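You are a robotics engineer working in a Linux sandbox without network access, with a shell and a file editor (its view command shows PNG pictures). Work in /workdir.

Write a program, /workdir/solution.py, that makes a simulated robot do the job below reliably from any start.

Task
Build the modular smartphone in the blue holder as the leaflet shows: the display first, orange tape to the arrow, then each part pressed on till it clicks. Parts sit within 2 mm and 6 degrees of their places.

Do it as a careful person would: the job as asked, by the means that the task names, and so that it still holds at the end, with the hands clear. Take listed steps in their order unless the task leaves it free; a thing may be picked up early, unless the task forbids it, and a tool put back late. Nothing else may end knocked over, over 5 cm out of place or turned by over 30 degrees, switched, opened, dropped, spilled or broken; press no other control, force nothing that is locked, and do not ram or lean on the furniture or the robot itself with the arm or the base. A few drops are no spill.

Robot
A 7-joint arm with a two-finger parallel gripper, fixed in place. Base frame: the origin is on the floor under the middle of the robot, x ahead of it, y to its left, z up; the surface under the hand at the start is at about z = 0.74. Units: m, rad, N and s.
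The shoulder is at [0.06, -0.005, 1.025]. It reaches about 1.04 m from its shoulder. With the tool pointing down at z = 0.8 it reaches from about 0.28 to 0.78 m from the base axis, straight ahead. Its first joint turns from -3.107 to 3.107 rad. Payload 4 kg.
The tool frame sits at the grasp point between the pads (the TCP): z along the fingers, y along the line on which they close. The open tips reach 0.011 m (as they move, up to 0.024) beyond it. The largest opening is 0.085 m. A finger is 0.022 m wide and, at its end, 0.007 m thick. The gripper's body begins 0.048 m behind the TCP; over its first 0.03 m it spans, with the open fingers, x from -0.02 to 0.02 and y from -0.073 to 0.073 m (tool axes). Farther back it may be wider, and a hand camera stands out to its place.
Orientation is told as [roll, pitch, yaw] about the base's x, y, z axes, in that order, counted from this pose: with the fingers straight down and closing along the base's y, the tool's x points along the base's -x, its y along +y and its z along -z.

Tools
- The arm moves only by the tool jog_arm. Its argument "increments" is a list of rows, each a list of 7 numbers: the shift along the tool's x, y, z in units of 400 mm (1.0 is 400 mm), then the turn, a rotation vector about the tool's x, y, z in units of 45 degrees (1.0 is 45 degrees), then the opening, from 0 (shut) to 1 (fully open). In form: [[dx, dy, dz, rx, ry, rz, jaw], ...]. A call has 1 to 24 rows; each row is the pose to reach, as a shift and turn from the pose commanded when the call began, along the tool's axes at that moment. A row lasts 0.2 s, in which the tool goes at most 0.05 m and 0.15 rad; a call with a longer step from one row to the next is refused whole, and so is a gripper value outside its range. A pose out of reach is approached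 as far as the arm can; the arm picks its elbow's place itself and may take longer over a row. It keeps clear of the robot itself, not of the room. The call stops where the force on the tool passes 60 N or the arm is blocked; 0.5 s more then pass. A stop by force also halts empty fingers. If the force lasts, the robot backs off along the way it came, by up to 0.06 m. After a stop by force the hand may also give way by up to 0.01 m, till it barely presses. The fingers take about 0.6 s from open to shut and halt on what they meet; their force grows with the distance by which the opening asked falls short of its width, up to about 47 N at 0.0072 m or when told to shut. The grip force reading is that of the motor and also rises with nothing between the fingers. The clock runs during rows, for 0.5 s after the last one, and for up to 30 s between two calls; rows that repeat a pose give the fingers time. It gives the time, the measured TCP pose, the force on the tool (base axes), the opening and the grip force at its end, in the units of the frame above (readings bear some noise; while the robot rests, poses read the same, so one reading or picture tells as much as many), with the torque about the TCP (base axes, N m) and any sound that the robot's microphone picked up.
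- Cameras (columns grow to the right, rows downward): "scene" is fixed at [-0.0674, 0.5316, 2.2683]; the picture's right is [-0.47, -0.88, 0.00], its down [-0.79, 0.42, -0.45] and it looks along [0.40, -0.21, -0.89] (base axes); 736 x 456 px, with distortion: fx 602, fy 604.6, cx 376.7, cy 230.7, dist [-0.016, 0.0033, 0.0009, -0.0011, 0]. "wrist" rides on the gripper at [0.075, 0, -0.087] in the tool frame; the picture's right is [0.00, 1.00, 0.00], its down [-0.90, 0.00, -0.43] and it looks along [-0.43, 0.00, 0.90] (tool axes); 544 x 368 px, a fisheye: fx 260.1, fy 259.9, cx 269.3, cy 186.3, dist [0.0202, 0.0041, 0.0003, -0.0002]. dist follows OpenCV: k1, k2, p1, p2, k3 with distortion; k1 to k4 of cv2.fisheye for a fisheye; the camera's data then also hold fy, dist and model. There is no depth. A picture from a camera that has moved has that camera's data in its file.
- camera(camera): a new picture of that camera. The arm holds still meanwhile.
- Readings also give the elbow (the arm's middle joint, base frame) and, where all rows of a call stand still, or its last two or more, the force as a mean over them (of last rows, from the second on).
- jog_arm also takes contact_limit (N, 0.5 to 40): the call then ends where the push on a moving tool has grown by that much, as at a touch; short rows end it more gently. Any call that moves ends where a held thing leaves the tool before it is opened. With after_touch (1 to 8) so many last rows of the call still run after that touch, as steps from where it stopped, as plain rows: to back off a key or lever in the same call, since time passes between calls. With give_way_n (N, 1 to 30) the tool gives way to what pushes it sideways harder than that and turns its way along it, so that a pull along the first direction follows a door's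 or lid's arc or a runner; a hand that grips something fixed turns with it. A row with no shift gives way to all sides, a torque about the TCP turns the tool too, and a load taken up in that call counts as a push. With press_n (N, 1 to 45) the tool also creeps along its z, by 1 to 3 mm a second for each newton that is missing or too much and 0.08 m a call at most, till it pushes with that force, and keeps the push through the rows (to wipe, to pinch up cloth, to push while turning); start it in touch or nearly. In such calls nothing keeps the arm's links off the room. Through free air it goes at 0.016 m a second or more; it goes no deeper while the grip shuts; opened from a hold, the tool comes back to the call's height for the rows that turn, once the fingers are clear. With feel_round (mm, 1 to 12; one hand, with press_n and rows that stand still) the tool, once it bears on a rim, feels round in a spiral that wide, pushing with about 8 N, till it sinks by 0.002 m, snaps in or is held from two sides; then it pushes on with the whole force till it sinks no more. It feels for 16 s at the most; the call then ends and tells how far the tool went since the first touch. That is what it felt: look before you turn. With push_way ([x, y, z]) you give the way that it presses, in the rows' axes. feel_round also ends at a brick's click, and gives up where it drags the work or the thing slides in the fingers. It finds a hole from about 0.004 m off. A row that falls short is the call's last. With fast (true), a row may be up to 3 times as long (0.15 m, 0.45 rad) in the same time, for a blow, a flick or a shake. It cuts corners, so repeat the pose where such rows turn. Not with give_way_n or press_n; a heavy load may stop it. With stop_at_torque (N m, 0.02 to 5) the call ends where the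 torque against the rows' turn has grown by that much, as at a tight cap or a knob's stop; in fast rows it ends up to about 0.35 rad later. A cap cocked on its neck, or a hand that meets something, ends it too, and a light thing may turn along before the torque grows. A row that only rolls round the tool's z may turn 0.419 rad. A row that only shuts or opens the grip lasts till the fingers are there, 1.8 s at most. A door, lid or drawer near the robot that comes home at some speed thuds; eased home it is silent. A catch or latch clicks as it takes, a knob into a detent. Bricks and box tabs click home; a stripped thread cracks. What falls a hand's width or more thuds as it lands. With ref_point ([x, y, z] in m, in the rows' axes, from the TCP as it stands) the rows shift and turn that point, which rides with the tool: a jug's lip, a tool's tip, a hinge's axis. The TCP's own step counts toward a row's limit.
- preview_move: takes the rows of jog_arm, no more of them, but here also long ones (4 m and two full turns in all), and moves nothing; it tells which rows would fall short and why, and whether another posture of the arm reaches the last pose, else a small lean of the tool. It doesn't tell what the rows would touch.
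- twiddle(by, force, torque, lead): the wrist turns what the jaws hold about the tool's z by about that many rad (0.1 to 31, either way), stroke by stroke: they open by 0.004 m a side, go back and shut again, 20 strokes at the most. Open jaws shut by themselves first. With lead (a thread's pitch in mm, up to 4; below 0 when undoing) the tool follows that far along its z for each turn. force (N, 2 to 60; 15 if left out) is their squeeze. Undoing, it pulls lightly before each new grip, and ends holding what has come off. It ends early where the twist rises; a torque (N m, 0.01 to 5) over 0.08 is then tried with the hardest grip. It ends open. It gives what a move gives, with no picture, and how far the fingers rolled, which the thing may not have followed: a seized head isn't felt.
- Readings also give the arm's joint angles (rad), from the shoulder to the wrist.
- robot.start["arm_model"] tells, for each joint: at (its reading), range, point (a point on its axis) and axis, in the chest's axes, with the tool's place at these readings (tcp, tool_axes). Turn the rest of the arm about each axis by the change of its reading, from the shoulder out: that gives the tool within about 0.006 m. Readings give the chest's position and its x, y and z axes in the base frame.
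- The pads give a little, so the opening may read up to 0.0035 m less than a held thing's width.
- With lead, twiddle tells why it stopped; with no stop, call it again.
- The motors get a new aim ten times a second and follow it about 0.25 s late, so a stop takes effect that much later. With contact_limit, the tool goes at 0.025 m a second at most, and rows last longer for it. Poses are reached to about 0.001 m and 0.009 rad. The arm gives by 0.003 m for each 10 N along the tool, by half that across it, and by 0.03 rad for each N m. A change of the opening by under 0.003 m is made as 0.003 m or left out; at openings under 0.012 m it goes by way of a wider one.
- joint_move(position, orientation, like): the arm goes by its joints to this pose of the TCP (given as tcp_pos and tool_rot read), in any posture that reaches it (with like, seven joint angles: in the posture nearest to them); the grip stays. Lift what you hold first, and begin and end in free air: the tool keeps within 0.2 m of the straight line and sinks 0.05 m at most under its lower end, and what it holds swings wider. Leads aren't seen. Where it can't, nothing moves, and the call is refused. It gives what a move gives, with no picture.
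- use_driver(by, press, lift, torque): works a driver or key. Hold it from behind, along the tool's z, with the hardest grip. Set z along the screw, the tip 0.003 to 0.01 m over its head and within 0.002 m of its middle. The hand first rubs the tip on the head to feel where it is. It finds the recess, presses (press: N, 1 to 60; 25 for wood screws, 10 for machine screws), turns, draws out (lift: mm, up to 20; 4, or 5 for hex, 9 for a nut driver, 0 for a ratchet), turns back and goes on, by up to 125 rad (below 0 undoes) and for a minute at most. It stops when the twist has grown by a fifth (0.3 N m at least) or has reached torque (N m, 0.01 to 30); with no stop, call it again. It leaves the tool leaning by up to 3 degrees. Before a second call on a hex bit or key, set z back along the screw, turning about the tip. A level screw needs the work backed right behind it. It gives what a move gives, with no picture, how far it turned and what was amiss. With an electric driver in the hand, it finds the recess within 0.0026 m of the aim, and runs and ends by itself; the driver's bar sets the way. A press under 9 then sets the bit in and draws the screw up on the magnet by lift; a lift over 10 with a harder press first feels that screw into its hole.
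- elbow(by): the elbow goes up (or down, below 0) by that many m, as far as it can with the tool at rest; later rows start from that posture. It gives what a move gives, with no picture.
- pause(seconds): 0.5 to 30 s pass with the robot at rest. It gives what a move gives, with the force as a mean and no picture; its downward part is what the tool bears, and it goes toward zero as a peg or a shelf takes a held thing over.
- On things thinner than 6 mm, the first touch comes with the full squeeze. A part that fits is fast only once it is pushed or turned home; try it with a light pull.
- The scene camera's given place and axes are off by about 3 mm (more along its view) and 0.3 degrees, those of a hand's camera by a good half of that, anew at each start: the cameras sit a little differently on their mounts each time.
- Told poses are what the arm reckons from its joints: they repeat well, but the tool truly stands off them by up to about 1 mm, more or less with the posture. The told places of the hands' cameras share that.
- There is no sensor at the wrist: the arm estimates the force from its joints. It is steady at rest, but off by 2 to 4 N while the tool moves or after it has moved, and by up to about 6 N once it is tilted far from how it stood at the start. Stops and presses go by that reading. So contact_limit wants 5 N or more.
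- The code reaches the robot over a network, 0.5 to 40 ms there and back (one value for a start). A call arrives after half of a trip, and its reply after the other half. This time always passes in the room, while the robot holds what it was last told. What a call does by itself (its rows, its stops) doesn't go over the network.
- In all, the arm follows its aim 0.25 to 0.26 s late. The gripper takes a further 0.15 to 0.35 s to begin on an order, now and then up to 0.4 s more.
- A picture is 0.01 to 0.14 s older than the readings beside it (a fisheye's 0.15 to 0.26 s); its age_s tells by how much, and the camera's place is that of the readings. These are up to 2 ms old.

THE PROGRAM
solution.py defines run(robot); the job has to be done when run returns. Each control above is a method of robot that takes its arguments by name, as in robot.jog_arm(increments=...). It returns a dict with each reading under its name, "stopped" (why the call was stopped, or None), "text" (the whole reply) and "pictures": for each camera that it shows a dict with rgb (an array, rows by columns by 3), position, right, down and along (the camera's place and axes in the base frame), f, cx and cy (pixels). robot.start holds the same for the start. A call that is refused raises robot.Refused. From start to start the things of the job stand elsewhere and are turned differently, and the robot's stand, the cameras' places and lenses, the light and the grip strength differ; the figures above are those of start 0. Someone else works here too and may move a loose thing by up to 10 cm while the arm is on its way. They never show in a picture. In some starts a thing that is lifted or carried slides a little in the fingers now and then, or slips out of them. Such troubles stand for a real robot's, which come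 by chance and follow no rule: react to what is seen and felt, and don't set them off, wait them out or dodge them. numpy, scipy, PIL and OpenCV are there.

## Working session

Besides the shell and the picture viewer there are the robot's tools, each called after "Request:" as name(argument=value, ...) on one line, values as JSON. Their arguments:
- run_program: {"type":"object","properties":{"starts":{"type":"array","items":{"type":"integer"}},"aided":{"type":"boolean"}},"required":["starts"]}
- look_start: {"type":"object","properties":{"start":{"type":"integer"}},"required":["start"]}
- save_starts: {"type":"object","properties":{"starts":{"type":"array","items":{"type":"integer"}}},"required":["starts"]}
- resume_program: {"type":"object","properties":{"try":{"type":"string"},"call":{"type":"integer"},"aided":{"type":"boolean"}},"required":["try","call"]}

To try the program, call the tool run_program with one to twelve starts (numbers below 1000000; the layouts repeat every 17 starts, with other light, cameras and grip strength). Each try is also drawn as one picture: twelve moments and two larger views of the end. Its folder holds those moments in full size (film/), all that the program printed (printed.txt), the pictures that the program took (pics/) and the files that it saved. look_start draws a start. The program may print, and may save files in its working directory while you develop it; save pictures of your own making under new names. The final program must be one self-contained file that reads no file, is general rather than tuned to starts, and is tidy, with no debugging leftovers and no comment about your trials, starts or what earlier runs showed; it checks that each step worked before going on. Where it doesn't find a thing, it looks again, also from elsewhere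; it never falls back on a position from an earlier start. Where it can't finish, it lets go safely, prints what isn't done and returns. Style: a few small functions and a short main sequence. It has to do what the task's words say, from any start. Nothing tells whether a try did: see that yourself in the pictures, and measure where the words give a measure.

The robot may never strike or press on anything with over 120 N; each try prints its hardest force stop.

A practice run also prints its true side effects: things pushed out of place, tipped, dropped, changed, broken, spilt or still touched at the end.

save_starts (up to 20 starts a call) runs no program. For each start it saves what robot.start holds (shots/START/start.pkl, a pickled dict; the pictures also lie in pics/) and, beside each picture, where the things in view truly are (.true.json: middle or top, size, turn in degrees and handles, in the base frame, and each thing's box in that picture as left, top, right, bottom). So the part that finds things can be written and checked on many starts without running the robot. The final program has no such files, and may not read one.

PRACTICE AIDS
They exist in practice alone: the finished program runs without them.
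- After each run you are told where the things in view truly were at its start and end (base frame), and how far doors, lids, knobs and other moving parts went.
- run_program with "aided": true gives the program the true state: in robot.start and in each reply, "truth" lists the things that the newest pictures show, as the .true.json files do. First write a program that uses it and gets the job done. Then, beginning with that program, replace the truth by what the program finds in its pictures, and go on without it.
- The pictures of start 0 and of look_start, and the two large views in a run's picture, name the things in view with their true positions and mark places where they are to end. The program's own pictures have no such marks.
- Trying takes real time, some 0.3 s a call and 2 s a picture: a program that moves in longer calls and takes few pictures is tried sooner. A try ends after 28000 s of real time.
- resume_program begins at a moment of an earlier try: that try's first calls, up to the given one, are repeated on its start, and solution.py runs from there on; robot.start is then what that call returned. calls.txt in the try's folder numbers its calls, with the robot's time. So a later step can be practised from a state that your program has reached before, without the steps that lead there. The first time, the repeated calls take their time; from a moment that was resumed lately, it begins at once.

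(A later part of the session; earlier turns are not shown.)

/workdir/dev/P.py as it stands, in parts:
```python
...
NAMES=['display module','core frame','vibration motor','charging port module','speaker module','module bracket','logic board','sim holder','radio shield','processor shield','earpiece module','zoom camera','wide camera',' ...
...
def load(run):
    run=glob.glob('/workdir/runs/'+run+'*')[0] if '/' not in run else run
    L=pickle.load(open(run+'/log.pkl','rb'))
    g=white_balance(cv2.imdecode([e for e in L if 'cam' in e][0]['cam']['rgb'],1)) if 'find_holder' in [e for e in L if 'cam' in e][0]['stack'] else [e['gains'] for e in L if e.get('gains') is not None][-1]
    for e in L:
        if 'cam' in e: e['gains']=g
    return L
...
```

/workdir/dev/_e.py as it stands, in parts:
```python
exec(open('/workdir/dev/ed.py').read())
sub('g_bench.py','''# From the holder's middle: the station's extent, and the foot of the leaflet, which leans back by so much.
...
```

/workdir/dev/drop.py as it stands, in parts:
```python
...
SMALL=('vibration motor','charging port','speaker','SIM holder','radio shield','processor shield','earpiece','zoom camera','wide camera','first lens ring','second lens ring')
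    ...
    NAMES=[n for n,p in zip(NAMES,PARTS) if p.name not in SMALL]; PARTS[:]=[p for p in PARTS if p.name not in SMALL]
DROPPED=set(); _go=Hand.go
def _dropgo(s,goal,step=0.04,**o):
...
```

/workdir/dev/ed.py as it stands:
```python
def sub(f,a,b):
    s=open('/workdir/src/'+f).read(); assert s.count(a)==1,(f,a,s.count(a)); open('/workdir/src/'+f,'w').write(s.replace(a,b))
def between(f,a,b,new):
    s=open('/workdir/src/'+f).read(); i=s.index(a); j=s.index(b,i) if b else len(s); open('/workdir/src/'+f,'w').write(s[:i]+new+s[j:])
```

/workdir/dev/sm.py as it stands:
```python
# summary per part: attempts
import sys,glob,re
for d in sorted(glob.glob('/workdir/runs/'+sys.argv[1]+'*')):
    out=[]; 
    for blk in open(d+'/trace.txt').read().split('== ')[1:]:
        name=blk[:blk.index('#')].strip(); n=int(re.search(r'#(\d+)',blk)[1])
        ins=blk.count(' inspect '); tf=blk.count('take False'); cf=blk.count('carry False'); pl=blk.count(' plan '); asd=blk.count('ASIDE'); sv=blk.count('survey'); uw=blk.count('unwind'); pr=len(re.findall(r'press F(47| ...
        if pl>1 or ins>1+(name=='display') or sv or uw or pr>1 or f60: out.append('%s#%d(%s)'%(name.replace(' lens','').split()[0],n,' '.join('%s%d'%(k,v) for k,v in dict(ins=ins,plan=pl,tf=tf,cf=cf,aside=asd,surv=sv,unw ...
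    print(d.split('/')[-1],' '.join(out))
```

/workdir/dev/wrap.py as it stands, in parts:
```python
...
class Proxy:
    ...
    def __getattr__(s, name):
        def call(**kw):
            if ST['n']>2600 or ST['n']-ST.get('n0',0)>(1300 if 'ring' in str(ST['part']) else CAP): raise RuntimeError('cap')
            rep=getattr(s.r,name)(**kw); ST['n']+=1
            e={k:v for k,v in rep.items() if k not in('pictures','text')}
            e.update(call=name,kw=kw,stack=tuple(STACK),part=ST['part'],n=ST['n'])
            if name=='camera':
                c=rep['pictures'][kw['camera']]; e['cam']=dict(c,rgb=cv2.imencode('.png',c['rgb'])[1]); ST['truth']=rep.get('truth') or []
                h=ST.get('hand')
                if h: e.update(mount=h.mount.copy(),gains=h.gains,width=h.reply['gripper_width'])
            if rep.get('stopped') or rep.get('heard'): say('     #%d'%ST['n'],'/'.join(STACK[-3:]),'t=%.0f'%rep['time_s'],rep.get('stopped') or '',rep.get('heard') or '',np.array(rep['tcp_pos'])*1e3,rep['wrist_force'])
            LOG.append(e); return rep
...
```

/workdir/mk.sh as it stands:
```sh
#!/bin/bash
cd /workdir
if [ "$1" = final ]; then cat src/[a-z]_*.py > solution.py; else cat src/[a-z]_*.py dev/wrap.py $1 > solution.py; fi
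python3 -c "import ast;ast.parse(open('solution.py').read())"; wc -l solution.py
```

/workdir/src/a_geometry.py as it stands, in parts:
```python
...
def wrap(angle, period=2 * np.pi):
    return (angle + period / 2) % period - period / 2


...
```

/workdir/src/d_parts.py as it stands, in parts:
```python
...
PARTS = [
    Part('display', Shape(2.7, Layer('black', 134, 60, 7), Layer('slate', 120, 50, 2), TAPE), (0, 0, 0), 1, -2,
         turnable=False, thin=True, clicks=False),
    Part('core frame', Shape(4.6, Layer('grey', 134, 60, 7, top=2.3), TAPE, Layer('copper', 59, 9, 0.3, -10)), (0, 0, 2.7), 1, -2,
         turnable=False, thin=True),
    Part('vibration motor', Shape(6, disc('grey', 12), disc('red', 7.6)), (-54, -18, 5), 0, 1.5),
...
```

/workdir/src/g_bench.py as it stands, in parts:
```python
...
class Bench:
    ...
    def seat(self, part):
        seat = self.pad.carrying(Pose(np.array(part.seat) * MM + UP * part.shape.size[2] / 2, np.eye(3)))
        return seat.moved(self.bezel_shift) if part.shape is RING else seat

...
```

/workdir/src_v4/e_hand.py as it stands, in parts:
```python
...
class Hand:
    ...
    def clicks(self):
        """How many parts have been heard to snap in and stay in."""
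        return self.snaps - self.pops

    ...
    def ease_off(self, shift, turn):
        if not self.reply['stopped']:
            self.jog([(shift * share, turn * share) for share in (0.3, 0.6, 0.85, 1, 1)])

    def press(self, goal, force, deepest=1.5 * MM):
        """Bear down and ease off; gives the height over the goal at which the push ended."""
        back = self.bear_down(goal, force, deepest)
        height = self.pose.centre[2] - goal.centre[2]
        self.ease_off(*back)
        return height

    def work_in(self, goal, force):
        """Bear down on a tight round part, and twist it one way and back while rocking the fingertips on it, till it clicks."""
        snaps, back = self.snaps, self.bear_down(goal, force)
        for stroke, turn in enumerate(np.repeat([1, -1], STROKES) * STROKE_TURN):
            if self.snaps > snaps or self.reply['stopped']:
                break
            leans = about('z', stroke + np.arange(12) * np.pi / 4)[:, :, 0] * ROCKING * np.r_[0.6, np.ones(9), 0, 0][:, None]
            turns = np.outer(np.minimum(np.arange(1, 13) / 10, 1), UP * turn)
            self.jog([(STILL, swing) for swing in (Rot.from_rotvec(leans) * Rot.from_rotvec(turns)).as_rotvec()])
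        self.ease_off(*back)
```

```bash
cd /workdir && export OMP_NUM_THREADS=1 && python3 - <<'E'
exec(open('/workdir/dev/ed.py').read())
sub('e_hand.py','''        self.ease_off(*back)


''','''        self.ease_off(*back)
        if self.snaps > snaps:
            self.press(goal, force - 8)


''')
sub('e_hand.py','''rocking the fingertips on it, till it clicks."""''','''rocking the fingertips on it, till it clicks;
        then press it level."""''')
E
cat > dev/fit.py <<'E'
# deviation of fitted parts from their seats, by the truth of aided runs
from P import *
import re,collections
W=collections.defaultdict(list)
for pat in sys.argv[1:]:
  for d in sorted(glob.glob('/workdir/runs/'+pat+'*')):
    L=pickle.load(open(d+'/log.pkl','rb')); done=[]; last={}; cur=None; D=None
    for e in L:
        if e['part']!=cur:
            if cur: done.append(cur)
            cur=e['part']
        for t in (e.get('truth') or []) if 'cam' in e else []:
            for p,nm in zip(PARTS,NAMES):
                if nm==t['name'] and p.name in done and 'ring' not in nm: last[p.name]=t
    if 'display' not in last: continue
    c=np.array(last['display']['centre']); 
    for p in PARTS:
        if p.name in last:
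            t=last[p.name]; e=(np.array(t['centre'])-c)*1e3-[p.seat[1],-p.seat[0],0]; y=np.degrees(wrap(np.radians(t['yaw']+90),np.pi/2))*(not p.shape.round)
            W[p.name].append((abs(e[0]),abs(e[1]),t['centre'][2]*1e3,abs(y),t['tilt']))
for k,v in W.items(): v=np.array(v); print('%-18s n%d'%(k,len(v)),'xy',v[:,:2].max(0),'z',v[:,2].min(),v[:,2].max(),'yaw %.0f tilt %.0f'%(v[:,3].max(),v[:,4].max()))
E
cd dev; python3 fit.py 046 050 052
```

```text
display            n19 xy [0. 0.] z 757.0 757.0 yaw 0 tilt 0
core frame         n19 xy [0. 0.] z 761.0 761.0 yaw 0 tilt 0
vibration motor    n11 xy [0. 0.] z 764.0 764.0 yaw 0 tilt 0
charging port      n11 xy [0. 0.] z 764.0 764.0 yaw 1 tilt 0
speaker            n11 xy [0. 0.] z 764.0 764.0 yaw 0 tilt 0
module bracket     n19 xy [0. 0.] z 766.0 767.0 yaw 1 tilt 0
logic board        n18 xy [0.  0.7] z 763.0 763.0 yaw 1 tilt 0
SIM holder         n11 xy [0.  0.1] z 766.0 766.0 yaw 0 tilt 0
radio shield       n11 xy [0.  0.1] z 766.0 766.0 yaw 0 tilt 0
processor shield   n11 xy [0.  0.1] z 766.0 766.0 yaw 0 tilt 0
earpiece           n11 xy [1.  0.5] z 766.0 766.0 yaw 0 tilt 0
zoom camera        n11 xy [1.  0.5] z 766.0 766.0 yaw 1 tilt 0
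wide camera        n11 xy [1.  0.5] z 766.0 766.0 yaw 0 tilt 0
battery            n18 xy [0. 0.] z 764.0 764.0 yaw 0 tilt 0
charging coil      n18 xy [0. 1.] z 766.0 766.0 yaw 1 tilt 0
back shell         n18 xy [0. 0.] z 766.0 766.0 yaw 1 tilt 0
camera bezel       n9 xy [0.  0.5] z 773.0 773.0 yaw 1 tilt 0
```

```bash
cd /workdir && cp -r src src_v5 && python3 - <<'E'
s=open('/workdir/dev/drop.py').read()
s="ALLPARTS=True\n"+s.replace("DROPPED=set()","DROPPED={p.name for p in PARTS if p.name not in SMALL}").replace("CAP=330","CAP=450")
open('/workdir/dev/drop_small.py','w').write(s)
s=open('/workdir/dev/wrap.py').read().replace("ST['n']>2600","ST['n']>4000"); open('/workdir/dev/wrap.py','w').write(s)
E
./mk.sh dev/drop_small.py
```

```text
1494 solution.py
```

Request:
run_program(starts=[79,80,83,84], aided=true)

```text
start 79: the program ran to its end; ended at 1286 s after 869 calls; force stops 0; side effects: none; picture: runs/054_start79/film.png
truly, at the start (base frame, m): display module middle [0.42, 0.447, 0.753], turned -91.0 degrees; core frame middle [0.514, 0.445, 0.754], turned -91.0 degrees; speaker module middle [0.441, 0.05, 0.755], turned -90.0 degrees; charging port module middle [0.441, -0.002, 0.755], turned -90.0 degrees; vibration motor middle [0.442, -0.054, 0.755], turned -90.0 degrees; module bracket middle [0.617, -0.105, 0.754], turned -90.0 degrees; logic board middle [0.417, 0.333, 0.753], turned -91.0 degrees; processor shield middle [0.442, -0.106, 0.754], turned -90.0 degrees; radio shield middle [0.496, 0.05, 0.754], turned -90.0 degrees; sim holder middle [0.496, -0.002, 0.754], turned -90.0 degrees; wide camera middle [0.497, -0.054, 0.754], turned -90.0 degrees; zoom camera middle [0.497, -0.106, 0.754], turned -90.0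 degrees; earpiece module middle [0.551, 0.051, 0.754], turned -90.0 degrees; slim battery middle [0.512, 0.331, 0.755], turned -91.0 degrees; charging coil middle [0.607, 0.328, 0.754], turned -91.0 degrees; teal back shell middle [0.609, 0.442, 0.755], turned -91.0 degrees
truly, at the end (base frame, m): display module middle [0.535, 0.195, 0.757], turned -90.0 degrees; core frame middle [0.535, 0.195, 0.761], turned -90.0 degrees; speaker module middle [0.417, 0.155, 0.743], turned 19.0 degrees; charging port module middle [0.533, 0.249, 0.764], turned -90.0 degrees; module bracket middle [0.617, -0.105, 0.754], turned -90.0 degrees; logic board middle [0.42, 0.332, 0.753], turned -91.0 degrees; processor shield middle [0.442, -0.106, 0.754], turned -90.0 degrees; sim holder middle [0.496, -0.002, 0.754], turned -90.0 degrees; wide camera middle [0.497, -0.054, 0.754], turned -90.0 degrees; zoom camera middle [0.497, -0.106, 0.754], turned -90.0 degrees; earpiece module middle [0.551, 0.051, 0.754], turned -90.0 degrees; slim battery middle [0.515, 0.33, 0.755], turned -91.0 degrees; charging coil middle [0.567, 0.329, 0.747], turned -89.0 degrees; teal back shell middle [0.612, 0.443, 0.755], turned -91.0 degrees; camera bezel middle [0.616, -0.027, 0.754], turned -90.0 degrees; housing parts board middle [0.517, 0.404, 0.749], turned -91.0 degrees
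EXC ^^^^
  File "solution.py", line 1402, in call
    if ST['n']>4000 or ST['n']-ST.get('n0',0)>(1300 if 'ring' in str(ST['part']) else CAP): raise RuntimeError('cap')
                                                                                            ^^^^^^^^^^^^^^^^^^^^^^^^^
RuntimeError: cap

calls 869 snaps 3 pops 0 last speaker real 1364 cpu 325

start 80: the program ran to its end; ended at 2046 s after 1298 calls; force stops 0; side effects: none; picture: runs/054_start80/film.png
truly, at the start (base frame, m): display module middle [0.556, 0.438, 0.753], turned -87.0 degrees; core frame middle [0.651, 0.443, 0.754], turned -87.0 degrees; speaker module middle [0.552, 0.079, 0.755], turned -101.0 degrees; charging port module middle [0.542, 0.028, 0.755], turned -101.0 degrees; vibration motor middle [0.532, -0.023, 0.755], turned -101.0 degrees; module bracket middle [0.694, -0.108, 0.754], turned -101.0 degrees; logic board middle [0.561, 0.324, 0.753], turned -87.0 degrees; processor shield middle [0.522, -0.074, 0.754], turned -101.0 degrees; sim holder middle [0.596, 0.017, 0.754], turned -101.0 degrees; wide camera middle [0.586, -0.034, 0.754], turned -101.0 degrees; zoom camera middle [0.576, -0.085, 0.754], turned -101.0 degrees; earpiece module middle [0.66, 0.058, 0.754], turned -101.0 degrees; slim battery middle [0.656, 0.329, 0.755], turned -87.0 degrees; charging coil middle [0.751, 0.333, 0.754], turned -87.0 degrees; teal back shell middle [0.746, 0.447, 0.755], turned -87.0 degrees; camera bezel middle [0.709, -0.031, 0.754], turned -101.0 degrees
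truly, at the end (base frame, m): display module middle [0.685, 0.195, 0.757], turned -90.0 degrees; core frame middle [0.685, 0.195, 0.761], turned -90.0 degrees; charging port module middle [0.683, 0.249, 0.764], turned -89.0 degrees; module bracket middle [0.685, 0.249, 0.766], turned -90.0 degrees; logic board middle [0.685, 0.153, 0.763], turned -90.0 degrees; processor shield middle [0.705, 0.093, 0.742], turned 55.0 degrees; radio shield middle [0.683, 0.165, 0.766], turned 90.0 degrees; sim holder middle [0.668, 0.165, 0.766], turned -89.0 degrees; earpiece module middle [0.659, 0.058, 0.754], turned -101.0 degrees; slim battery middle [0.656, 0.329, 0.755], turned -87.0 degrees; charging coil middle [0.751, 0.333, 0.754], turned -87.0 degrees; teal back shell middle [0.746, 0.447, 0.755], turned -87.0 degrees; camera bezel middle [0.708, -0.031, 0.754], turned -101.0 degrees; lens ring middle [0.803, 0.156, 0.742], turned 177.0 degrees; module parts board middle [0.63, -0.016, 0.748], turned -101.0 degrees; housing parts board middle [0.653, 0.403, 0.749], turned -87.0 degrees
EXC ^^^^
  File "solution.py", line 1402, in call
    if ST['n']>4000 or ST['n']-ST.get('n0',0)>(1300 if 'ring' in str(ST['part']) else CAP): raise RuntimeError('cap')
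                                                                                            ^^^^^^^^^^^^^^^^^^^^^^^^^
RuntimeError: cap

calls 1298 snaps 8 pops 0 last processor shield real 2227 cpu 591

start 83: the program ran to its end; ended at 2544 s after 1959 calls; force stops 0; side effects: none; picture: runs/054_start83/film.png
truly, at the start (base frame, m): display module middle [0.414, 0.297, 0.753], turned -91.0 degrees; core frame middle [0.509, 0.295, 0.754], turned -91.0 degrees; speaker module middle [0.382, -0.085, 0.755], turned -94.0 degrees; charging port module middle [0.379, -0.137, 0.755], turned -94.0 degrees; vibration motor middle [0.375, -0.188, 0.755], turned -94.0 degrees; module bracket middle [0.546, -0.252, 0.754], turned -94.0 degrees; logic board middle [0.412, 0.183, 0.753], turned -91.0 degrees; processor shield middle [0.372, -0.24, 0.754], turned -94.0 degrees; radio shield middle [0.437, -0.088, 0.754], turned -94.0 degrees; sim holder middle [0.434, -0.14, 0.754], turned -94.0 degrees; wide camera middle [0.43, -0.192, 0.754], turned -94.0 degrees; zoom camera middle [0.427, -0.244, 0.754], turned -94.0 degrees; earpiece module middle [0.492, -0.092, 0.754], turned -94.0 degrees; slim battery middle [0.507, 0.181, 0.755], turned -91.0 degrees; charging coil middle [0.602, 0.18, 0.754], turned -91.0 degrees; teal back shell middle [0.604, 0.294, 0.755], turned -91.0 degrees
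truly, at the end (base frame, m): display module middle [0.535, 0.045, 0.757], turned -90.0 degrees; core frame middle [0.535, 0.045, 0.761], turned -90.0 degrees; teal back shell middle [0.535, 0.045, 0.766], turned -89.0 degrees; camera bezel middle [0.544, -0.01, 0.773], turned -89.0 degrees; lens ring middle [0.552, -0.01, 0.776], turned -6.0 degrees; lens ring middle [0.536, -0.01, 0.776], turned 43.0 degrees; module parts board middle [0.477, -0.159, 0.748], turned -92.0 degrees; phone leaflet middle [0.789, 0.045, 0.873], turned -90.0 degrees; housing parts board middle [0.508, 0.255, 0.749], turned -91.0 degrees; spares board middle [0.51, -0.425, 0.749], turned -90.0 degrees
calls 1959 snaps 18 pops 0 last second lens ring real 2671 cpu 288

start 84: the program ran to its end; ended at 2758 s after 2159 calls; force stops 1, the hardest at 60 N; side effects: none; picture: runs/054_start84/film.png
truly, at the start (base frame, m): display module middle [0.465, 0.447, 0.753], turned -90.0 degrees; core frame middle [0.56, 0.447, 0.754], turned -90.0 degrees; speaker module middle [0.474, 0.07, 0.755], turned -86.0 degrees; charging port module middle [0.477, 0.019, 0.755], turned -86.0 degrees; vibration motor middle [0.481, -0.033, 0.755], turned -86.0 degrees; module bracket middle [0.659, -0.074, 0.754], turned -86.0 degrees; logic board middle [0.465, 0.333, 0.753], turned -90.0 degrees; processor shield middle [0.484, -0.085, 0.754], turned -86.0 degrees; radio shield middle [0.529, 0.074, 0.754], turned -86.0 degrees; sim holder middle [0.532, 0.022, 0.754], turned -86.0 degrees; wide camera middle [0.536, -0.03, 0.754], turned -86.0 degrees; zoom camera middle [0.539, -0.082, 0.754], turned -86.0 degrees; earpiece module middle [0.584, 0.078, 0.754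], turned -86.0 degrees; slim battery middle [0.56, 0.333, 0.755], turned -90.0 degrees; charging coil middle [0.655, 0.333, 0.754], turned -90.0 degrees; teal back shell middle [0.655, 0.447, 0.755], turned -90.0 degrees
truly, at the end (base frame, m): display module middle [0.585, 0.195, 0.757], turned -90.0 degrees; core frame middle [0.585, 0.195, 0.761], turned -90.0 degrees; teal back shell middle [0.585, 0.195, 0.766], turned -90.0 degrees; camera bezel middle [0.594, 0.14, 0.773], turned -90.0 degrees; lens ring middle [0.602, 0.14, 0.776], turned -93.0 degrees; lens ring middle [0.586, 0.14, 0.776], turned -178.0 degrees; module parts board middle [0.574, -0.003, 0.748], turned -86.0 degrees; phone leaflet middle [0.823, 0.216, 0.873], turned -90.0 degrees; housing parts board middle [0.56, 0.407, 0.749], turned -90.0 degrees; spares board middle [0.56, -0.275, 0.749], turned -90.0 degrees
calls 2159 snaps 19 pops 1 last second lens ring real 3046 cpu 294
```

```bash
cd /workdir && python3 dev/sm.py 054 | cut -c1-900; awk '/== speaker/,0' runs/054_start79/trace.txt | grep -v 'press F\|unwind\|^  File\|^    [a-z_]*(\|\^' | cut -c1-150 | sed 's/  */ /g' | head -60
```

```text
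054_start79 display#80(ins3 plan2 cf1) vibration#216(ins2 plan2 cf1 hard1) charging#303(ins3 plan3 cf1 aside1 hard1) speaker#418(ins24 plan14 tf12 cf1 aside13)
054_start80 vibration#190(ins3 plan3 tf1 cf1 hard1) charging#306(ins4 plan3 tf1 cf1 hard2) speaker#424(ins3 plan3 cf1 aside1 hard1) SIM#618(ins2 plan2 cf1 hard1) radio#685(ins5 plan4 cf1 aside2 unw1 hard1) processor#847(ins25 plan14 tf13 cf1 aside13)
054_start83 vibration#187(ins3 plan3 cf1 aside1) charging#324(ins2 plan2 cf1 hard1) speaker#398(ins2 plan2 cf1 hard1) SIM#567(ins5 plan5 tf2 cf1 aside1 hard1) radio#743(ins3 plan1 cf1 hard1) processor#806(ins2 plan2 cf1 hard1) earpiece#890(ins4 plan4 cf1 aside2 hard1) zoom#1065(ins5 plan4 cf1 aside2) wide#1228(ins5 plan4 tf1 cf1 aside1) charging#1408(ins2 plan1 hard1) first#1588(ins3 plan2 cf1) second#1716(ins8 plan7 tf5 cf1 unw1)
054_start84 display#78(ins4 plan3 cf1 aside1) vibration#253(ins5 plan4 cf1 aside2 hard1) charging#431(ins3 plan2 cf1 hard2 F601) speaker#527(ins3 plan2 cf1 hard1) logic#649(ins2 plan1 hard1) SIM#717(ins4 plan4 tf1 cf1 aside1 unw1) radio#850(ins3 plan3 cf1 aside1 unw1 hard1) processor#963(ins3 plan1 cf1 hard1) earpiece#1025(ins4 plan3 cf1 aside1 hard2) zoom#1158(ins6 plan5 cf2 aside2 hard1) wide#1359(ins2 plan2 cf1 hard1) first#1629(ins7 plan4 cf1) second#1943(ins5 plan4 cf1 aside2)
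== speaker #418 t=519
 inspect #418 at [442. 51. 754.] -> 0.93 [441.5 49.9 755.5] y90.1 t0 err [ 0.5 -0.1 0.5] y0.1 (tilt 0)
 plan [444, 50, 778]@[0, 180] -> [553, 249, 787]@[0, 180] w16 
 take True e [ 0.1 -0.4 -0. ] w 16.0 F 43
 DROP at 7/12
 carry False w 23.8 F 0
 rival_mark 0.29
 inspect #443 at [512. 178. 773.] -> 0.39 [561. 187.3 760.3] y85.1 t106 err [144. 32.3 17.3] y66.1 (tilt 180)
 rival_mark 0.26
 inspect #452 at [548. 229. 783.] -> 0.32 [560.9 221.4 760. ] y99.7 t67 err [143.9 66.4 17. ] y80.7 (tilt 180)
 rival_mark 0.33
 inspect #461 at [551. 255. 768.] -> 0.00 
 rival_mark 0.28
 inspect #470 at [548. 128. 773.] -> 0.00 
 rival_mark 0.22
 inspect #479 at [588. 308. 776.] -> 0.52 [583.9 316.7 750. ] y-1.2 t60 err [166.9 161.7 7. ] y-20.2 (tilt 180)
 plan [580, 317, 766]@[0, 179] -> [417, 200, 765]@[-47, 329] w16 ASIDE roll 0 bite 16.7
 #492 install/take t=663 stopped in row 15: the force on the tool changed by as much as was asked; the commanded pose now lies on the row's line, 
 take False e [-0.2 0.1 3.3] w 9.0 F 0
 rival_mark 0.00
 inspect #506 at [584. 317. 750.] -> 0.52 [584.6 322.9 732.5] y-11.2 t67 err [167.6 167.9 -10.5] y-30.2 (tilt 180)
 plan [603, 319, 775]@[26, 258] -> [425, 195, 795]@[25, 149] w6 ASIDE roll -23 bite -12.9
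 #527 install/take t=724 stopped in row 11: the force on the tool changed by as much as was asked; the commanded pose now lies on the row's line, 
 take False e [ 4. -0.3 9. ] w 13.7 F 0
 rival_mark 0.25
 inspect #529 at [585. 323. 733.] -> 0.49 [587.7 339.9 740.7] y-138.2 t66 err [170.7 184.9 -2.3] y22.8 (tilt 180)
 rival_mark 0.09
 inspect #540 at [588. 340. 741.] -> 0.40 [595.4 330. 758.6] y-81.5 t66 err [178.4 175. 15.6] y79.5 (tilt 180)
 rival_mark 0.00
 inspect #549 at [571. 260. 761.] -> 0.66 [582.8 247.8 738.5] y-127.0 t67 err [165.8 92.8 -4.5] y34.0 (tilt 180)
 plan [579, 247, 752]@[0, 191] -> [419, 199, 765]@[-47, 329] w16 ASIDE roll 0 bite 17.8
 #562 install/take t=811 stopped in row 19: the force on the tool changed by as much as was asked; the commanded pose now lies on the row's line, 
 take False e [-0.1 -0.3 19.6] w 23.8 F 0
 rival_mark 0.13
 inspect #564 at [583. 248. 739.] -> 0.66 [590.2 257. 755.2] y-111.3 t64 err [173.2 102. 12.2] y49.7 (tilt 180)
 plan [584, 241, 778]@[0, 159] -> [414, 202, 774]@[26, 149] w16 ASIDE roll -36 bite 4.0
 take False e [ 0.1 0.5 -0.8] w 7.0 F 0
 rival_mark 0.00
 inspect #590 at [590. 257. 755.] -> 0.66 [590.3 225.9 753.8] y-60.5 t64 err [173.3 70.9 10.8] y-79.5 (tilt 180)
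 rival_mark 0.19
 inspect #599 at [590. 226. 754.] -> 0.58 [588.2 243. 750.8] y-118.1 t62 err [171.2 88. 7.8] y42.9 (tilt 180)
 plan [599, 243, 771]@[15, 262] -> [414, 202, 768]@[52, 149] w6 ASIDE roll -28 bite 13.3
 take False e [-0.3 -0.4 -0.8] w 0.0 F 54
 rival_mark 0.00
 inspect #625 at [588. 243. 751.] -> 0.68 [592.5 225. 759.3] y-100.2 t62 err [175.5 70. 16.3] y60.8 (tilt 180)
 plan [589, 226, 773]@[0, 170] -> [418, 199, 765]@[-47, 329] w16 ASIDE roll 0 bite 17.5
 take False e [ 0.1 0.1 -0.9] w 7.4 F 0
 rival_mark 0.00
 inspect #659 at [592. 225. 759.] -> 0.56 [592.4 185. 758.6] y-142.9 t61 err [175.4 30. 15.6] y18.1 (tilt 180)
 rival_mark 0.00
 inspect #668 at [592. 185. 759.] -> 0.62 [591.5 184.2 756.4] y-82.8 t61 err [174.5 29.2 13.4] y78.2 (tilt 180)
 plan [588, 184, 771]@[0, 187] -> [418, 199, 765]@[-47, 329] w16 ASIDE roll 0 bite 17.2
 take False e [ 0.3 -0. 1. ] w 7.0 F 0
 rival_mark 0.00
 inspect #697 at [591. 184. 756.] -> 0.62 [594.9 221.6 763. ] y-112.0 t61 err [177.9 66.6 20. ] y49.0 (tilt 180)
 rival_mark 0.12
 inspect #706 at [595. 222. 763.] -> 0.58 [596.5 240.1 765. ] y-93.9 t120 err [179.5 85.1 22. ] y67.1 (tilt 180)
 plan [593, 240, 780]@[0, 176] -> [418, 200, 765]@[-47, 329] w16 ASIDE roll 0 bite 17.0
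 take False e [-0.1 0.1 -0.7] w 7.0 F 0
 rival_mark 0.00
```

```bash
cd /workdir && awk '/== processor/,0' runs/054_start80/trace.txt | grep -v 'press F\|unwind\|^  File\|^    [a-z_]*(\|\^' | cut -c1-150 | sed 's/  */ /g' | head -60
```

```text
== processor shield #847 t=1084
 inspect #847 at [522. -75. 753.] -> 0.92 [521.6 -74.6 754.4] y-101.0 t0 err [-0.4 -0.6 0.4] y0.0 (tilt 0)
 plan [522, -75, 777]@[0, 169] -> [700, 165, 788]@[0, 180] w12 
 take True e [-0.1 -0.5 -0.6] w 12.1 F 36
 DROP at 13/15
 carry False w 19.9 F 0
 rival_mark 0.20
 inspect #872 at [685. 144. 775.] -> 0.49 [670.3 180.5 762. ] y100.1 t32 err [-34.7 87.5 20. ] y45.1 (tilt 0)
 rival_mark 0.20
 inspect #881 at [670. 180. 762.] -> 0.49 [669.9 180.7 760.2] y-78.3 t37 err [-35.1 87.7 18.2] y46.7 (tilt 0)
 plan [667, 195, 790]@[0, 192] -> [569, 182, 773]@[24, 246] w12 ASIDE roll 26 bite -2.1
 take False e [-0.6 -1.1 -2.1] w 4.7 F 0
 rival_mark 0.22
 inspect #908 at [670. 181. 760.] -> 0.41 [670.3 180.5 761.8] y-85.6 t0 err [-34.7 87.5 19.8] y39.4 (tilt 0)
 rival_mark 0.00
 inspect #917 at [670. 181. 762.] -> 0.56 [664.2 198.3 770.5] y-65.5 t59 err [-40.8 105.3 28.5] y59.5 (tilt 0)
 plan [661, 200, 785]@[0, 330] -> [571, 186, 763]@[57, 246] w18 ASIDE roll 0 bite 13.2
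 take False e [-0.3 -2.6 2. ] w 10.9 F 2
 rival_mark 0.19
 inspect #939 at [664. 198. 771.] -> 0.53 [679.4 185.1 765.2] y-75.6 t68 err [-25.6 92.1 23.2] y49.4 (tilt 0)
 plan [675, 201, 792]@[15, 203] -> [570, 184, 778]@[40, 246] w12 ASIDE roll 31 bite 2.7
 take False e [ 0.2 -0.6 -0.6] w 4.3 F 0
 rival_mark 0.00
 inspect #964 at [679. 185. 765.] -> 0.46 [685.9 200.3 784.2] y0.9 t28 err [-19.1 107.3 42.2] y-54.1 (tilt 0)
 rival_mark 0.00
 inspect #973 at [686. 200. 784.] -> 0.46 [680.3 194.9 778.8] y-81.8 t32 err [-24.7 101.9 36.8] y43.2 (tilt 0)
 plan [680, 195, 798]@[0, 181] -> [571, 186, 767]@[29, 246] w13 ASIDE roll 0 bite 11.2
 take False e [ 0.5 -0.3 0.1] w 5.1 F 0
 rival_mark 0.13
 inspect #998 at [680. 195. 779.] -> 0.50 [679.7 185.1 764.3] y-72.6 t62 err [-25.3 92.1 22.3] y52.4 (tilt 0)
 plan [687, 182, 791]@[28, 271] -> [569, 181, 774]@[52, 246] w10 ASIDE roll -15 bite 5.0
 take False e [-0.3 -0.3 -0.9] w 0.0 F 41
 rival_mark 0.21
 inspect #1024 at [680. 185. 764.] -> 0.48 [678.1 223.7 761.8] y68.9 t63 err [-26.9 130.7 19.8] y13.9 (tilt 0)
 rival_mark 0.00
 inspect #1035 at [678. 224. 762.] -> 0.45 [678.6 218.2 770.4] y-0.6 t38 err [-26.4 125.2 28.4] y-55.6 (tilt 0)
 plan [676, 209, 791]@[0, 166] -> [570, 185, 767]@[27, 246] w18 ASIDE roll -25 bite 6.9
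 take False e [-0.2 1. -0.7] w 9.7 F 0
 rival_mark 0.00
 inspect #1061 at [679. 218. 770.] -> 0.42 [680.2 222.7 773.6] y0.6 t28 err [-24.8 129.7 31.6] y-54.4 (tilt 0)
 rival_mark 0.15
 inspect #1070 at [680. 223. 774.] -> 0.47 [676.5 222.9 759.7] y42.8 t62 err [-28.5 129.9 17.7] y-12.2 (tilt 0)
 plan [676, 223, 785]@[0, 281] -> [571, 186, 770]@[21, 246] w10 ASIDE roll 0 bite 2.9
 take False e [-0.3 -0.3 1.5] w 1.6 F 0
 rival_mark 0.18
 inspect #1095 at [676. 223. 760.] -> 0.46 [676.1 222.9 758.9] y35.7 t63 err [-28.9 129.9 16.9] y-19.3 (tilt 0)
 rival_mark 0.00
 inspect #1104 at [676. 223. 759.] -> 0.42 [672.2 225.5 765.6] y88.3 t27 err [-32.8 132.5 23.6] y33.3 (tilt 0)
 plan [672, 225, 793]@[0, 180] -> [570, 183, 768]@[26, 246] w12 ASIDE roll 0 bite 3.0
 take False e [-0.1 -0.1 -0.3] w 4.7 F 0
 rival_mark 0.24
 inspect #1130 at [672. 225. 766.] -> 0.43 [669.5 181.2 760. ] y-78.5 t35 err [-35.5 88.2 18. ] y46.5 (tilt 0)
 rival_mark 0.00
 inspect #1139 at [670. 181. 760.] -> 0.47 [680.2 195.6 775.8] y180.0 t24 err [-24.8 102.6 33.8] y-55.0 (tilt 0)
 plan [680, 195, 796]@[0, 179] -> [571, 187, 767]@[24, 246] w18 ASIDE roll -2 bite 9.0
 take False e [-0.3 -0.2 -0.7] w 9.7 F 0
 rival_mark 0.21
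 inspect #1162 at [680. 196. 776.] -> 0.48 [675.9 187. 759.3] y139.7 t62 err [-29.1 94. 17.3] y84.7 (tilt 0)
 rival_mark 0.00
 inspect #1171 at [676. 187. 759.] -> 0.48 [679. 192.8 772.5] y0.7 t42 err [-26. 99.8 30.5] y-54.3 (tilt 0)
```

```bash
cd /workdir && wc -l src/*.py && cat src/c_shapes.py
```

```text
  113 src/a_geometry.py
  136 src/b_pictures.py
  259 src/c_shapes.py
   44 src/d_parts.py
  159 src/e_hand.py
   83 src/f_holder.py
  259 src/g_bench.py
  172 src/h_grips.py
  163 src/i_task.py
 1388 total
# ---------------------------------------------------------------- shapes, and finding them in pictures

Layer = namedtuple('Layer', 'colour length width radius u v bottom top', defaults=(0, 0, None, None))
UPRIGHT, ALL_ROUND = [np.eye(3)], (0, 2 * np.pi)
LYING = np.array([2 * MM, 2 * MM, 2 * MM, 0, 0, 0.1])
LEANING = np.array([2 * MM, 2 * MM, 2 * MM, 0.15, 0.15, 0.1])


def disc(colour, across, u=0, v=0, **heights):
    return Layer(colour, across, across, across / 2, u, v, **heights)


def outside(layer, points):
    """Signed distance from a layer's outline."""
    excess = np.abs(points[:, :2] - [layer.u, layer.v]) - [layer.length / 2, layer.width / 2] + layer.radius
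    return np.linalg.norm(np.maximum(excess, 0), axis=1) + np.minimum(excess.max(1), 0) - layer.radius


def outline(layer, count):
    """Points evenly spread round a layer, with their outward normals."""
    angles = (np.arange(201) + 0.5) * np.pi / 100
    circle = np.c_[np.cos(angles), np.sin(angles)]
    core = np.array([layer.length, layer.width]) / 2 - layer.radius
    dense = np.sign(circle) * core + layer.radius * circle
    way = np.r_[0, np.cumsum(np.linalg.norm(np.diff(dense, axis=0), axis=1))]
    points = np.array([np.interp((np.arange(count) + 0.5) / count * way[-1], way, c) for c in dense.T]).T
    normals = points - points.clip(-core, core)
    normals /= np.linalg.norm(normals, axis=1, keepdims=True)
    return np.c_[points + [layer.u, layer.v], np.zeros(count)], np.c_[normals, np.zeros(count)]


class Shape:
    """A body and the layers on its top (in mm), as sample points round its middle (in m).

    A sample is a row: a point, the normal of a face that must be in view, the normal of one that must not,
    then a tangent (edges) or the number of its layer (spots).
    """

    def __init__(self, height, body, *layers):
        self.size = np.array([body.length, body.width, height]) * MM
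        self.round, self.small = body.radius * 2 == body.length, min(body.length, body.width) < 20
        self.middle = UP * height / 2
        self.pitch = np.clip(self.size[:2].min() / 6, 2 * MM, 6 * MM)
        body = body._replace(bottom=body.bottom or 0, top=body.top or height)
        self.layers = [body] + [layer._replace(top=layer.top or body.top) for layer in layers]
        self.colours = np.array([COLOUR_NAMES.index(layer.colour) for layer in self.layers])
        self.edges = np.vstack([self.rim(layer) for layer in self.layers] + [self.corners(body)])
        self.spots, self.shares = self.faces()
        self.around = self.surround(body)
        self.sides = (np.vstack([outline(body, 120)[0] + UP * z for z in (body.bottom, body.top)]) - self.middle) * MM

    def rows(self, points, *columns):
        return np.hstack([(points - self.middle) * MM] + [np.broadcast_to(c, (len(points), np.shape(c)[-1])) for c in columns])

    def rim(self, layer):
        """The edges round a layer's top and, if it is thick, round its underside."""
        points, normals = outline(layer, int(np.clip((layer.length + layer.width) * 0.8, 12, 72)))
        tangents, top = np.cross(UP, normals), points + UP * layer.top
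        rows = [self.rows(top, UP, -UP, tangents)]
        if layer.bottom is not None:
            bottom = points + UP * layer.bottom
            rows += [self.rows(top, normals, UP, tangents),
                     self.rows(bottom, normals, -UP, tangents), self.rows(bottom, -UP, UP, tangents)]
        return np.vstack(rows)

    def corners(self, body):
        """The upright edges of a box, or those of a cylinder's silhouette."""
        step = np.pi / (16 if self.round else 4)
        angles, heights = grid(np.arange(step, 2 * np.pi, 2 * step), np.linspace(body.bottom, body.top, 7)[1::2]).T
        before, own, after = (about('z', angles + turn)[:, :, 0] for turn in (-step, 0, step))
        core = np.array([body.length / 2 - body.radius, body.width / 2 - body.radius, 0])
        points = np.sign(own) * core + own * body.radius + np.outer(heights, UP)
        return np.vstack([self.rows(points, before, after if self.round else -before, UP), self.rows(points, after, before, UP)])

    def surround(self, body):
        """Points just outside the body's silhouette."""
        points, normals = outline(body, 32)
        rows = []
        for height, face in ((body.top, UP), (body.bottom, -UP)):
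            beyond = points + UP * height + 1.8 * (normals + face)
            rows += [self.rows(beyond, face, normals, [0]), self.rows(beyond, normals, face, [0])]
        return np.vstack(rows)

    def faces(self):
        """Spots on the layers, the underside and the sides, and the share of the top that each layer takes."""
        body = self.layers[0]
        points = grid(np.linspace(-0.5, 0.5, 61) * body.length, np.linspace(-0.5, 0.5, 47) * body.width, [0])
        points = np.random.default_rng(0).permutation(points)
        gaps = np.array([outside(layer, points) for layer in self.layers])
        rows, shares = [], []
        for number, layer in enumerate(self.layers):
            margin = np.minimum(-gaps[number], gaps[number + 1:].min(0, initial=99))
            shares.append(np.mean(margin > 0))
            own = points[margin > min(margin.max() * 0.5, 1.5)][:12 if number else 30]
            rows.append(self.rows(own + UP * layer.top, UP, -UP, [number]))
        sides, normals = outline(body, 40)
        rows += [self.rows(points[gaps[0] < -1.5][:30] + UP * body.bottom, -UP, UP, [0]),
                 self.rows(sides + UP * (body.bottom + body.top) / 2, normals, -normals, [0])]
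        return np.vstack(rows), np.array(shares)

    @property
    def rests(self):
        """The ways in which it can lie on level ground: upright, upside down and, unless it is large, on a side."""
        sides = [about('x', np.pi / 2), about('y', np.pi / 2), about('x', -np.pi / 2), about('y', -np.pi / 2)]
        return [np.eye(3), about('x', np.pi)] + sides[:1 if self.round else 4 * self.small]

    def postures(self, near):
        """The ways in which it may be found, likeliest first: rests, freedom, range of yaw, and a weight. If it has fallen, it may
        be tilted, still turned about as it was, or, if it is small, lean half-way between two rests. Long things seldom tumble."""
        tumbles = 0.83 if self.size.max() < 0.03 else 0.65
        yield UPRIGHT, LYING, ALL_ROUND, 1
        if near:
            tilts = about('z', np.arange(8) * np.pi / 4)[:, :, 0] * [0.4, min(0.4, 0.022 / self.size[0]), 0]
            yield UPRIGHT + list(Rot.from_rotvec(tilts).as_matrix()), LEANING, near.yaw + np.array([-0.4, 0.45]), 0.92
        yield self.rests[1:], LYING, ALL_ROUND, tumbles
        yield UPRIGHT, LEANING, ALL_ROUND, tumbles + 0.07 if near else 0.9
        if self.small:
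            turns = about('z', np.arange(1 if self.round else 4) * np.pi / 2)
            yield [about('x', angle) @ turn for angle in (0.8, 2.35) for turn in turns], LEANING, ALL_ROUND, tumbles - 0.03

    def half_height(self, axes):
        return np.abs(axes[2]) @ self.size / 2


def in_view(samples, eyes):
    """Which samples count from these eye points (in the shape's own axes)."""
    def facing(normals):
        return eyes @ normals.T > (samples[:, :3] * normals).sum(1)

    return facing(samples[:, 3:6]) & ~facing(samples[:, 6:9])


def likeness(shape, pictures, centres, axes):
    """From 0 to 1 for each pose (all with the same side up): its layers show their colours, and around it is bare ground,
    or at least another colour or shade."""
    spots = shape.spots[shape.spots[:, 3:6] @ axes[0, 2] > 0.6]
    layers = spots[:, 9].astype(int)
    numbers = np.unique(layers)
    inner, outer = (np.float32(samples[:, :3] @ axes.transpose(0, 2, 1) + centres[:, None]) for samples in (spots, shape.around))
    scores = 0
    for picture in pictures:
        agree = picture.shows(inner, shape.colours[layers], 0.4)
        agree = np.array([agree[:, layers == number].mean(1) for number in numbers])
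        body, ground = picture.shows(outer, np.array([shape.colours[0], GROUND])[:, None, None], 0.4)
        shade, beyond = picture.brightness(inner[:, layers == 0]), picture.brightness(outer)
        contrast = (np.abs(beyond - shade.mean(1, keepdims=True)) - 2 * shade.std(1, keepdims=True) - 10) / 30
        due = in_view(shape.around, np.einsum('ni,nij->nj', picture.eye - centres, axes))
        around = ((0.5 * np.maximum(1 - body, contrast.clip(0, 1)) + 0.5 * ground) * due).sum(1) / due.sum(1)
        scores += np.average(agree, 0, shape.shares[numbers]) * (0.35 + 0.65 * agree.mean(0)) * around
    return scores / len(pictures)


def search(shape, pictures, places, rests, freedom=LYING, turns=ALL_ROUND):
    """The likeliest poses of a shape that rests in one of these ways at one of these places, with their marks, best first."""
    pitch = shape.pitch
    seeds = []
    for rest in rests:
        centres = places + UP * shape.half_height(rest)
        probes = centres[:, None] + grid([-1, 0, 1], [-1, 0, 1], [0]) * pitch
        colours = np.unique(shape.colours[shape.colours < len(COLOURS)])[:, None, None]
        shown = [picture.shows(probes, colours).max(0).mean(1) for picture in pictures]
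        centres = centres[np.mean(shown, 0) > 0.3]
        yaws = [0] if shape.round and abs(rest[2, 2]) > 0.9 else np.arange(*turns, 2 * pitch / shape.size.max())
        for turn in about('z', yaws) @ rest if len(centres) else []:
            scores = likeness(shape, pictures, centres, np.broadcast_to(turn, (len(centres), 3, 3)))
            seeds += [(scores[k], Pose(centres[k], turn)) for k in np.argsort(-scores)[:20 + 100 // len(yaws)] if scores[k] > 0.1]
    kept = []
    for _, pose in sorted(seeds, key=lambda seed: -seed[0]):
        rivals = [other for other in kept if apart(other.centre, pose.centre) < 3.5 * pitch]
        if len(kept) < 6 + 4 * len(rests) and len(rivals) < 2 + 2 * len(rests) \
                and all(np.trace(other.axes.T @ pose.axes) < 2 for other in rivals):
            kept.append(pose)
    return ranked(shape, [(tumble if freedom is LEANING else climb)(shape, pictures, pose) for pose in kept], pictures, freedom)


def ranked(shape, poses, pictures, freedom):
    """Fit and grade each of these poses; gives marks and poses, best first."""
    poses = [fit(shape, pose, pictures, freedom) for pose in poses]
    return sorted(((grade(shape, pose, pictures), pose) for pose in poses), key=lambda found: -found[0])


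def polish(shape, pose, pictures, freedom):
    """Fit again from poses close by, and from its quarter turns, while that betters the mark; gives mark and pose."""
    mark = 0
    sizes = np.r_[[1.3 * MM] * 3, [3 * MM / shape.size.max()] * 3]
    for _ in range(4):
        steps = [k * step for step in np.diag(sizes)[freedom > 0] for k in (1, -1, 3, -3)[:2 if mark > 0.6 or not mark else 4]]
        poses = [Pose(pose.centre, pose.axes @ turn) for turn in about('z', np.arange(4) * np.pi / 2)]
        poses += [pose.moved(step[:3], step[3:]) for step in steps]
        before, (mark, pose) = mark, ranked(shape, poses, pictures, freedom)[0]
        if mark < before + 0.01:
            break
    return mark, pose


def climb(shape, pictures, pose):
    """Shift a pose, also along the first picture's line of sight, and turn it on the level till it is likeliest."""
    ray = (pose.centre - pictures[0].eye) / (pose.centre - pictures[0].eye)[2]
    scan = grid([0], [0], sorted(np.arange(-14, 24, 2) * MM, key=abs), [0])
    nudges = grid([0, -1, 1], [0, -1, 1], [0], [0, -1, 1]) * shape.pitch
    for steps in [nudges * 0.5, scan, nudges * 0.4, nudges * 0.25, scan, nudges * 0.2, nudges * 0.1, nudges * 0.05]:
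        centres = pose.centre + steps[:, :3] * [1, 1, 0] + steps[:, 2:3] * ray
        axes = about('z', steps[:, 3] * 2 / shape.size.max()) @ pose.axes
        above = centres[:, 2] - shape.half_height(pose.axes) > TABLE - 3 * MM
        best = (likeness(shape, pictures, centres, axes) * above - np.abs(steps[:, 2])).argmax()
        pose = Pose(centres[best], axes[best])
    return pose


def tumble(shape, pictures, pose):
    """Shift and tilt a pose at random, by ever less, keeping to the likeliest."""
    chance = np.random.default_rng(0)
    middle, spread = np.zeros(6), np.r_[0.7, 0.7, 1.2, np.array([2, 2, 1]) / shape.size.max()] * shape.pitch
    for _ in range(12):
        steps = middle + chance.normal(size=(150, 6)) * spread * np.sign(np.arange(150))[:, None]
        scores = likeness(shape, pictures, pose.centre + steps[:, :3], Rot.from_rotvec(steps[:, 3:]).as_matrix() @ pose.axes)
        best = steps[np.argsort(-scores)[:15]]
        middle, spread = best.mean(0), 0.4 * spread + 0.6 * best.std(0)
    return pose.moved(*middle.reshape(2, 3))


def grade(shape, pose, pictures):
    """How well a pose explains the pictures' colours and edges, from 0 to 1. Edges behind the fingers count half."""
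    due = sum(in_view(shape.edges, (picture.eye - pose.centre) @ pose.axes) @ (1 + picture.sees(pose.place(shape.edges[:, :3])))
              for picture in pictures) / 2
    on_edge = np.exp(-edge_misfit(shape, pose, pictures, 1.5)(pose) ** 2).sum() / due
    return likeness(shape, pictures, pose.centre[None], pose.axes[None])[0] ** 0.7 * on_edge


def edge_misfit(shape, pose, pictures, reach):
    """Find the shape's edges near a pose; gives a function that tells how far they are from any pose's (pixels)."""
    matches = []
    for picture in pictures:
        edges = shape.edges[in_view(shape.edges, (picture.eye - pose.centre) @ pose.axes)]
        pixels, across, found = picture.edges(pose.place(edges[:, :3]), edges[:, 9:] @ pose.axes.T, reach)
        matches.append((picture, edges[found, :3], pixels[found], across[found]))
    return lambda other: np.concatenate([((picture.project(other.place(points)) - pixels) * across).sum(1)
                                         for picture, points, pixels, across in matches])


def fit(shape, pose, pictures, freedom):
    """Fit a pose to the edges in the pictures; freedom is how far it may shift and turn, along and about x, y, z."""
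    start, change = pose, np.zeros(6)

    def changed(x):
        return start.moved(*(x * freedom).reshape(2, 3))

    for reach in (3, 2, 1.5, 1.5):
        misfit = edge_misfit(shape, changed(change), pictures, reach)
        errors = misfit(changed(change))
        slopes = np.array([misfit(changed(change + step)) - errors for step in np.eye(6) * 0.01]).T / 0.01
        step = np.zeros(6)
        for _ in range(6):
            weighted = slopes.T / (1 + ((errors + slopes @ step) / 0.4) ** 2)
            step = -np.linalg.solve(weighted @ slopes + 0.1 * np.eye(6), weighted @ errors + 0.1 * change)
        change += step
    return changed(change)
```

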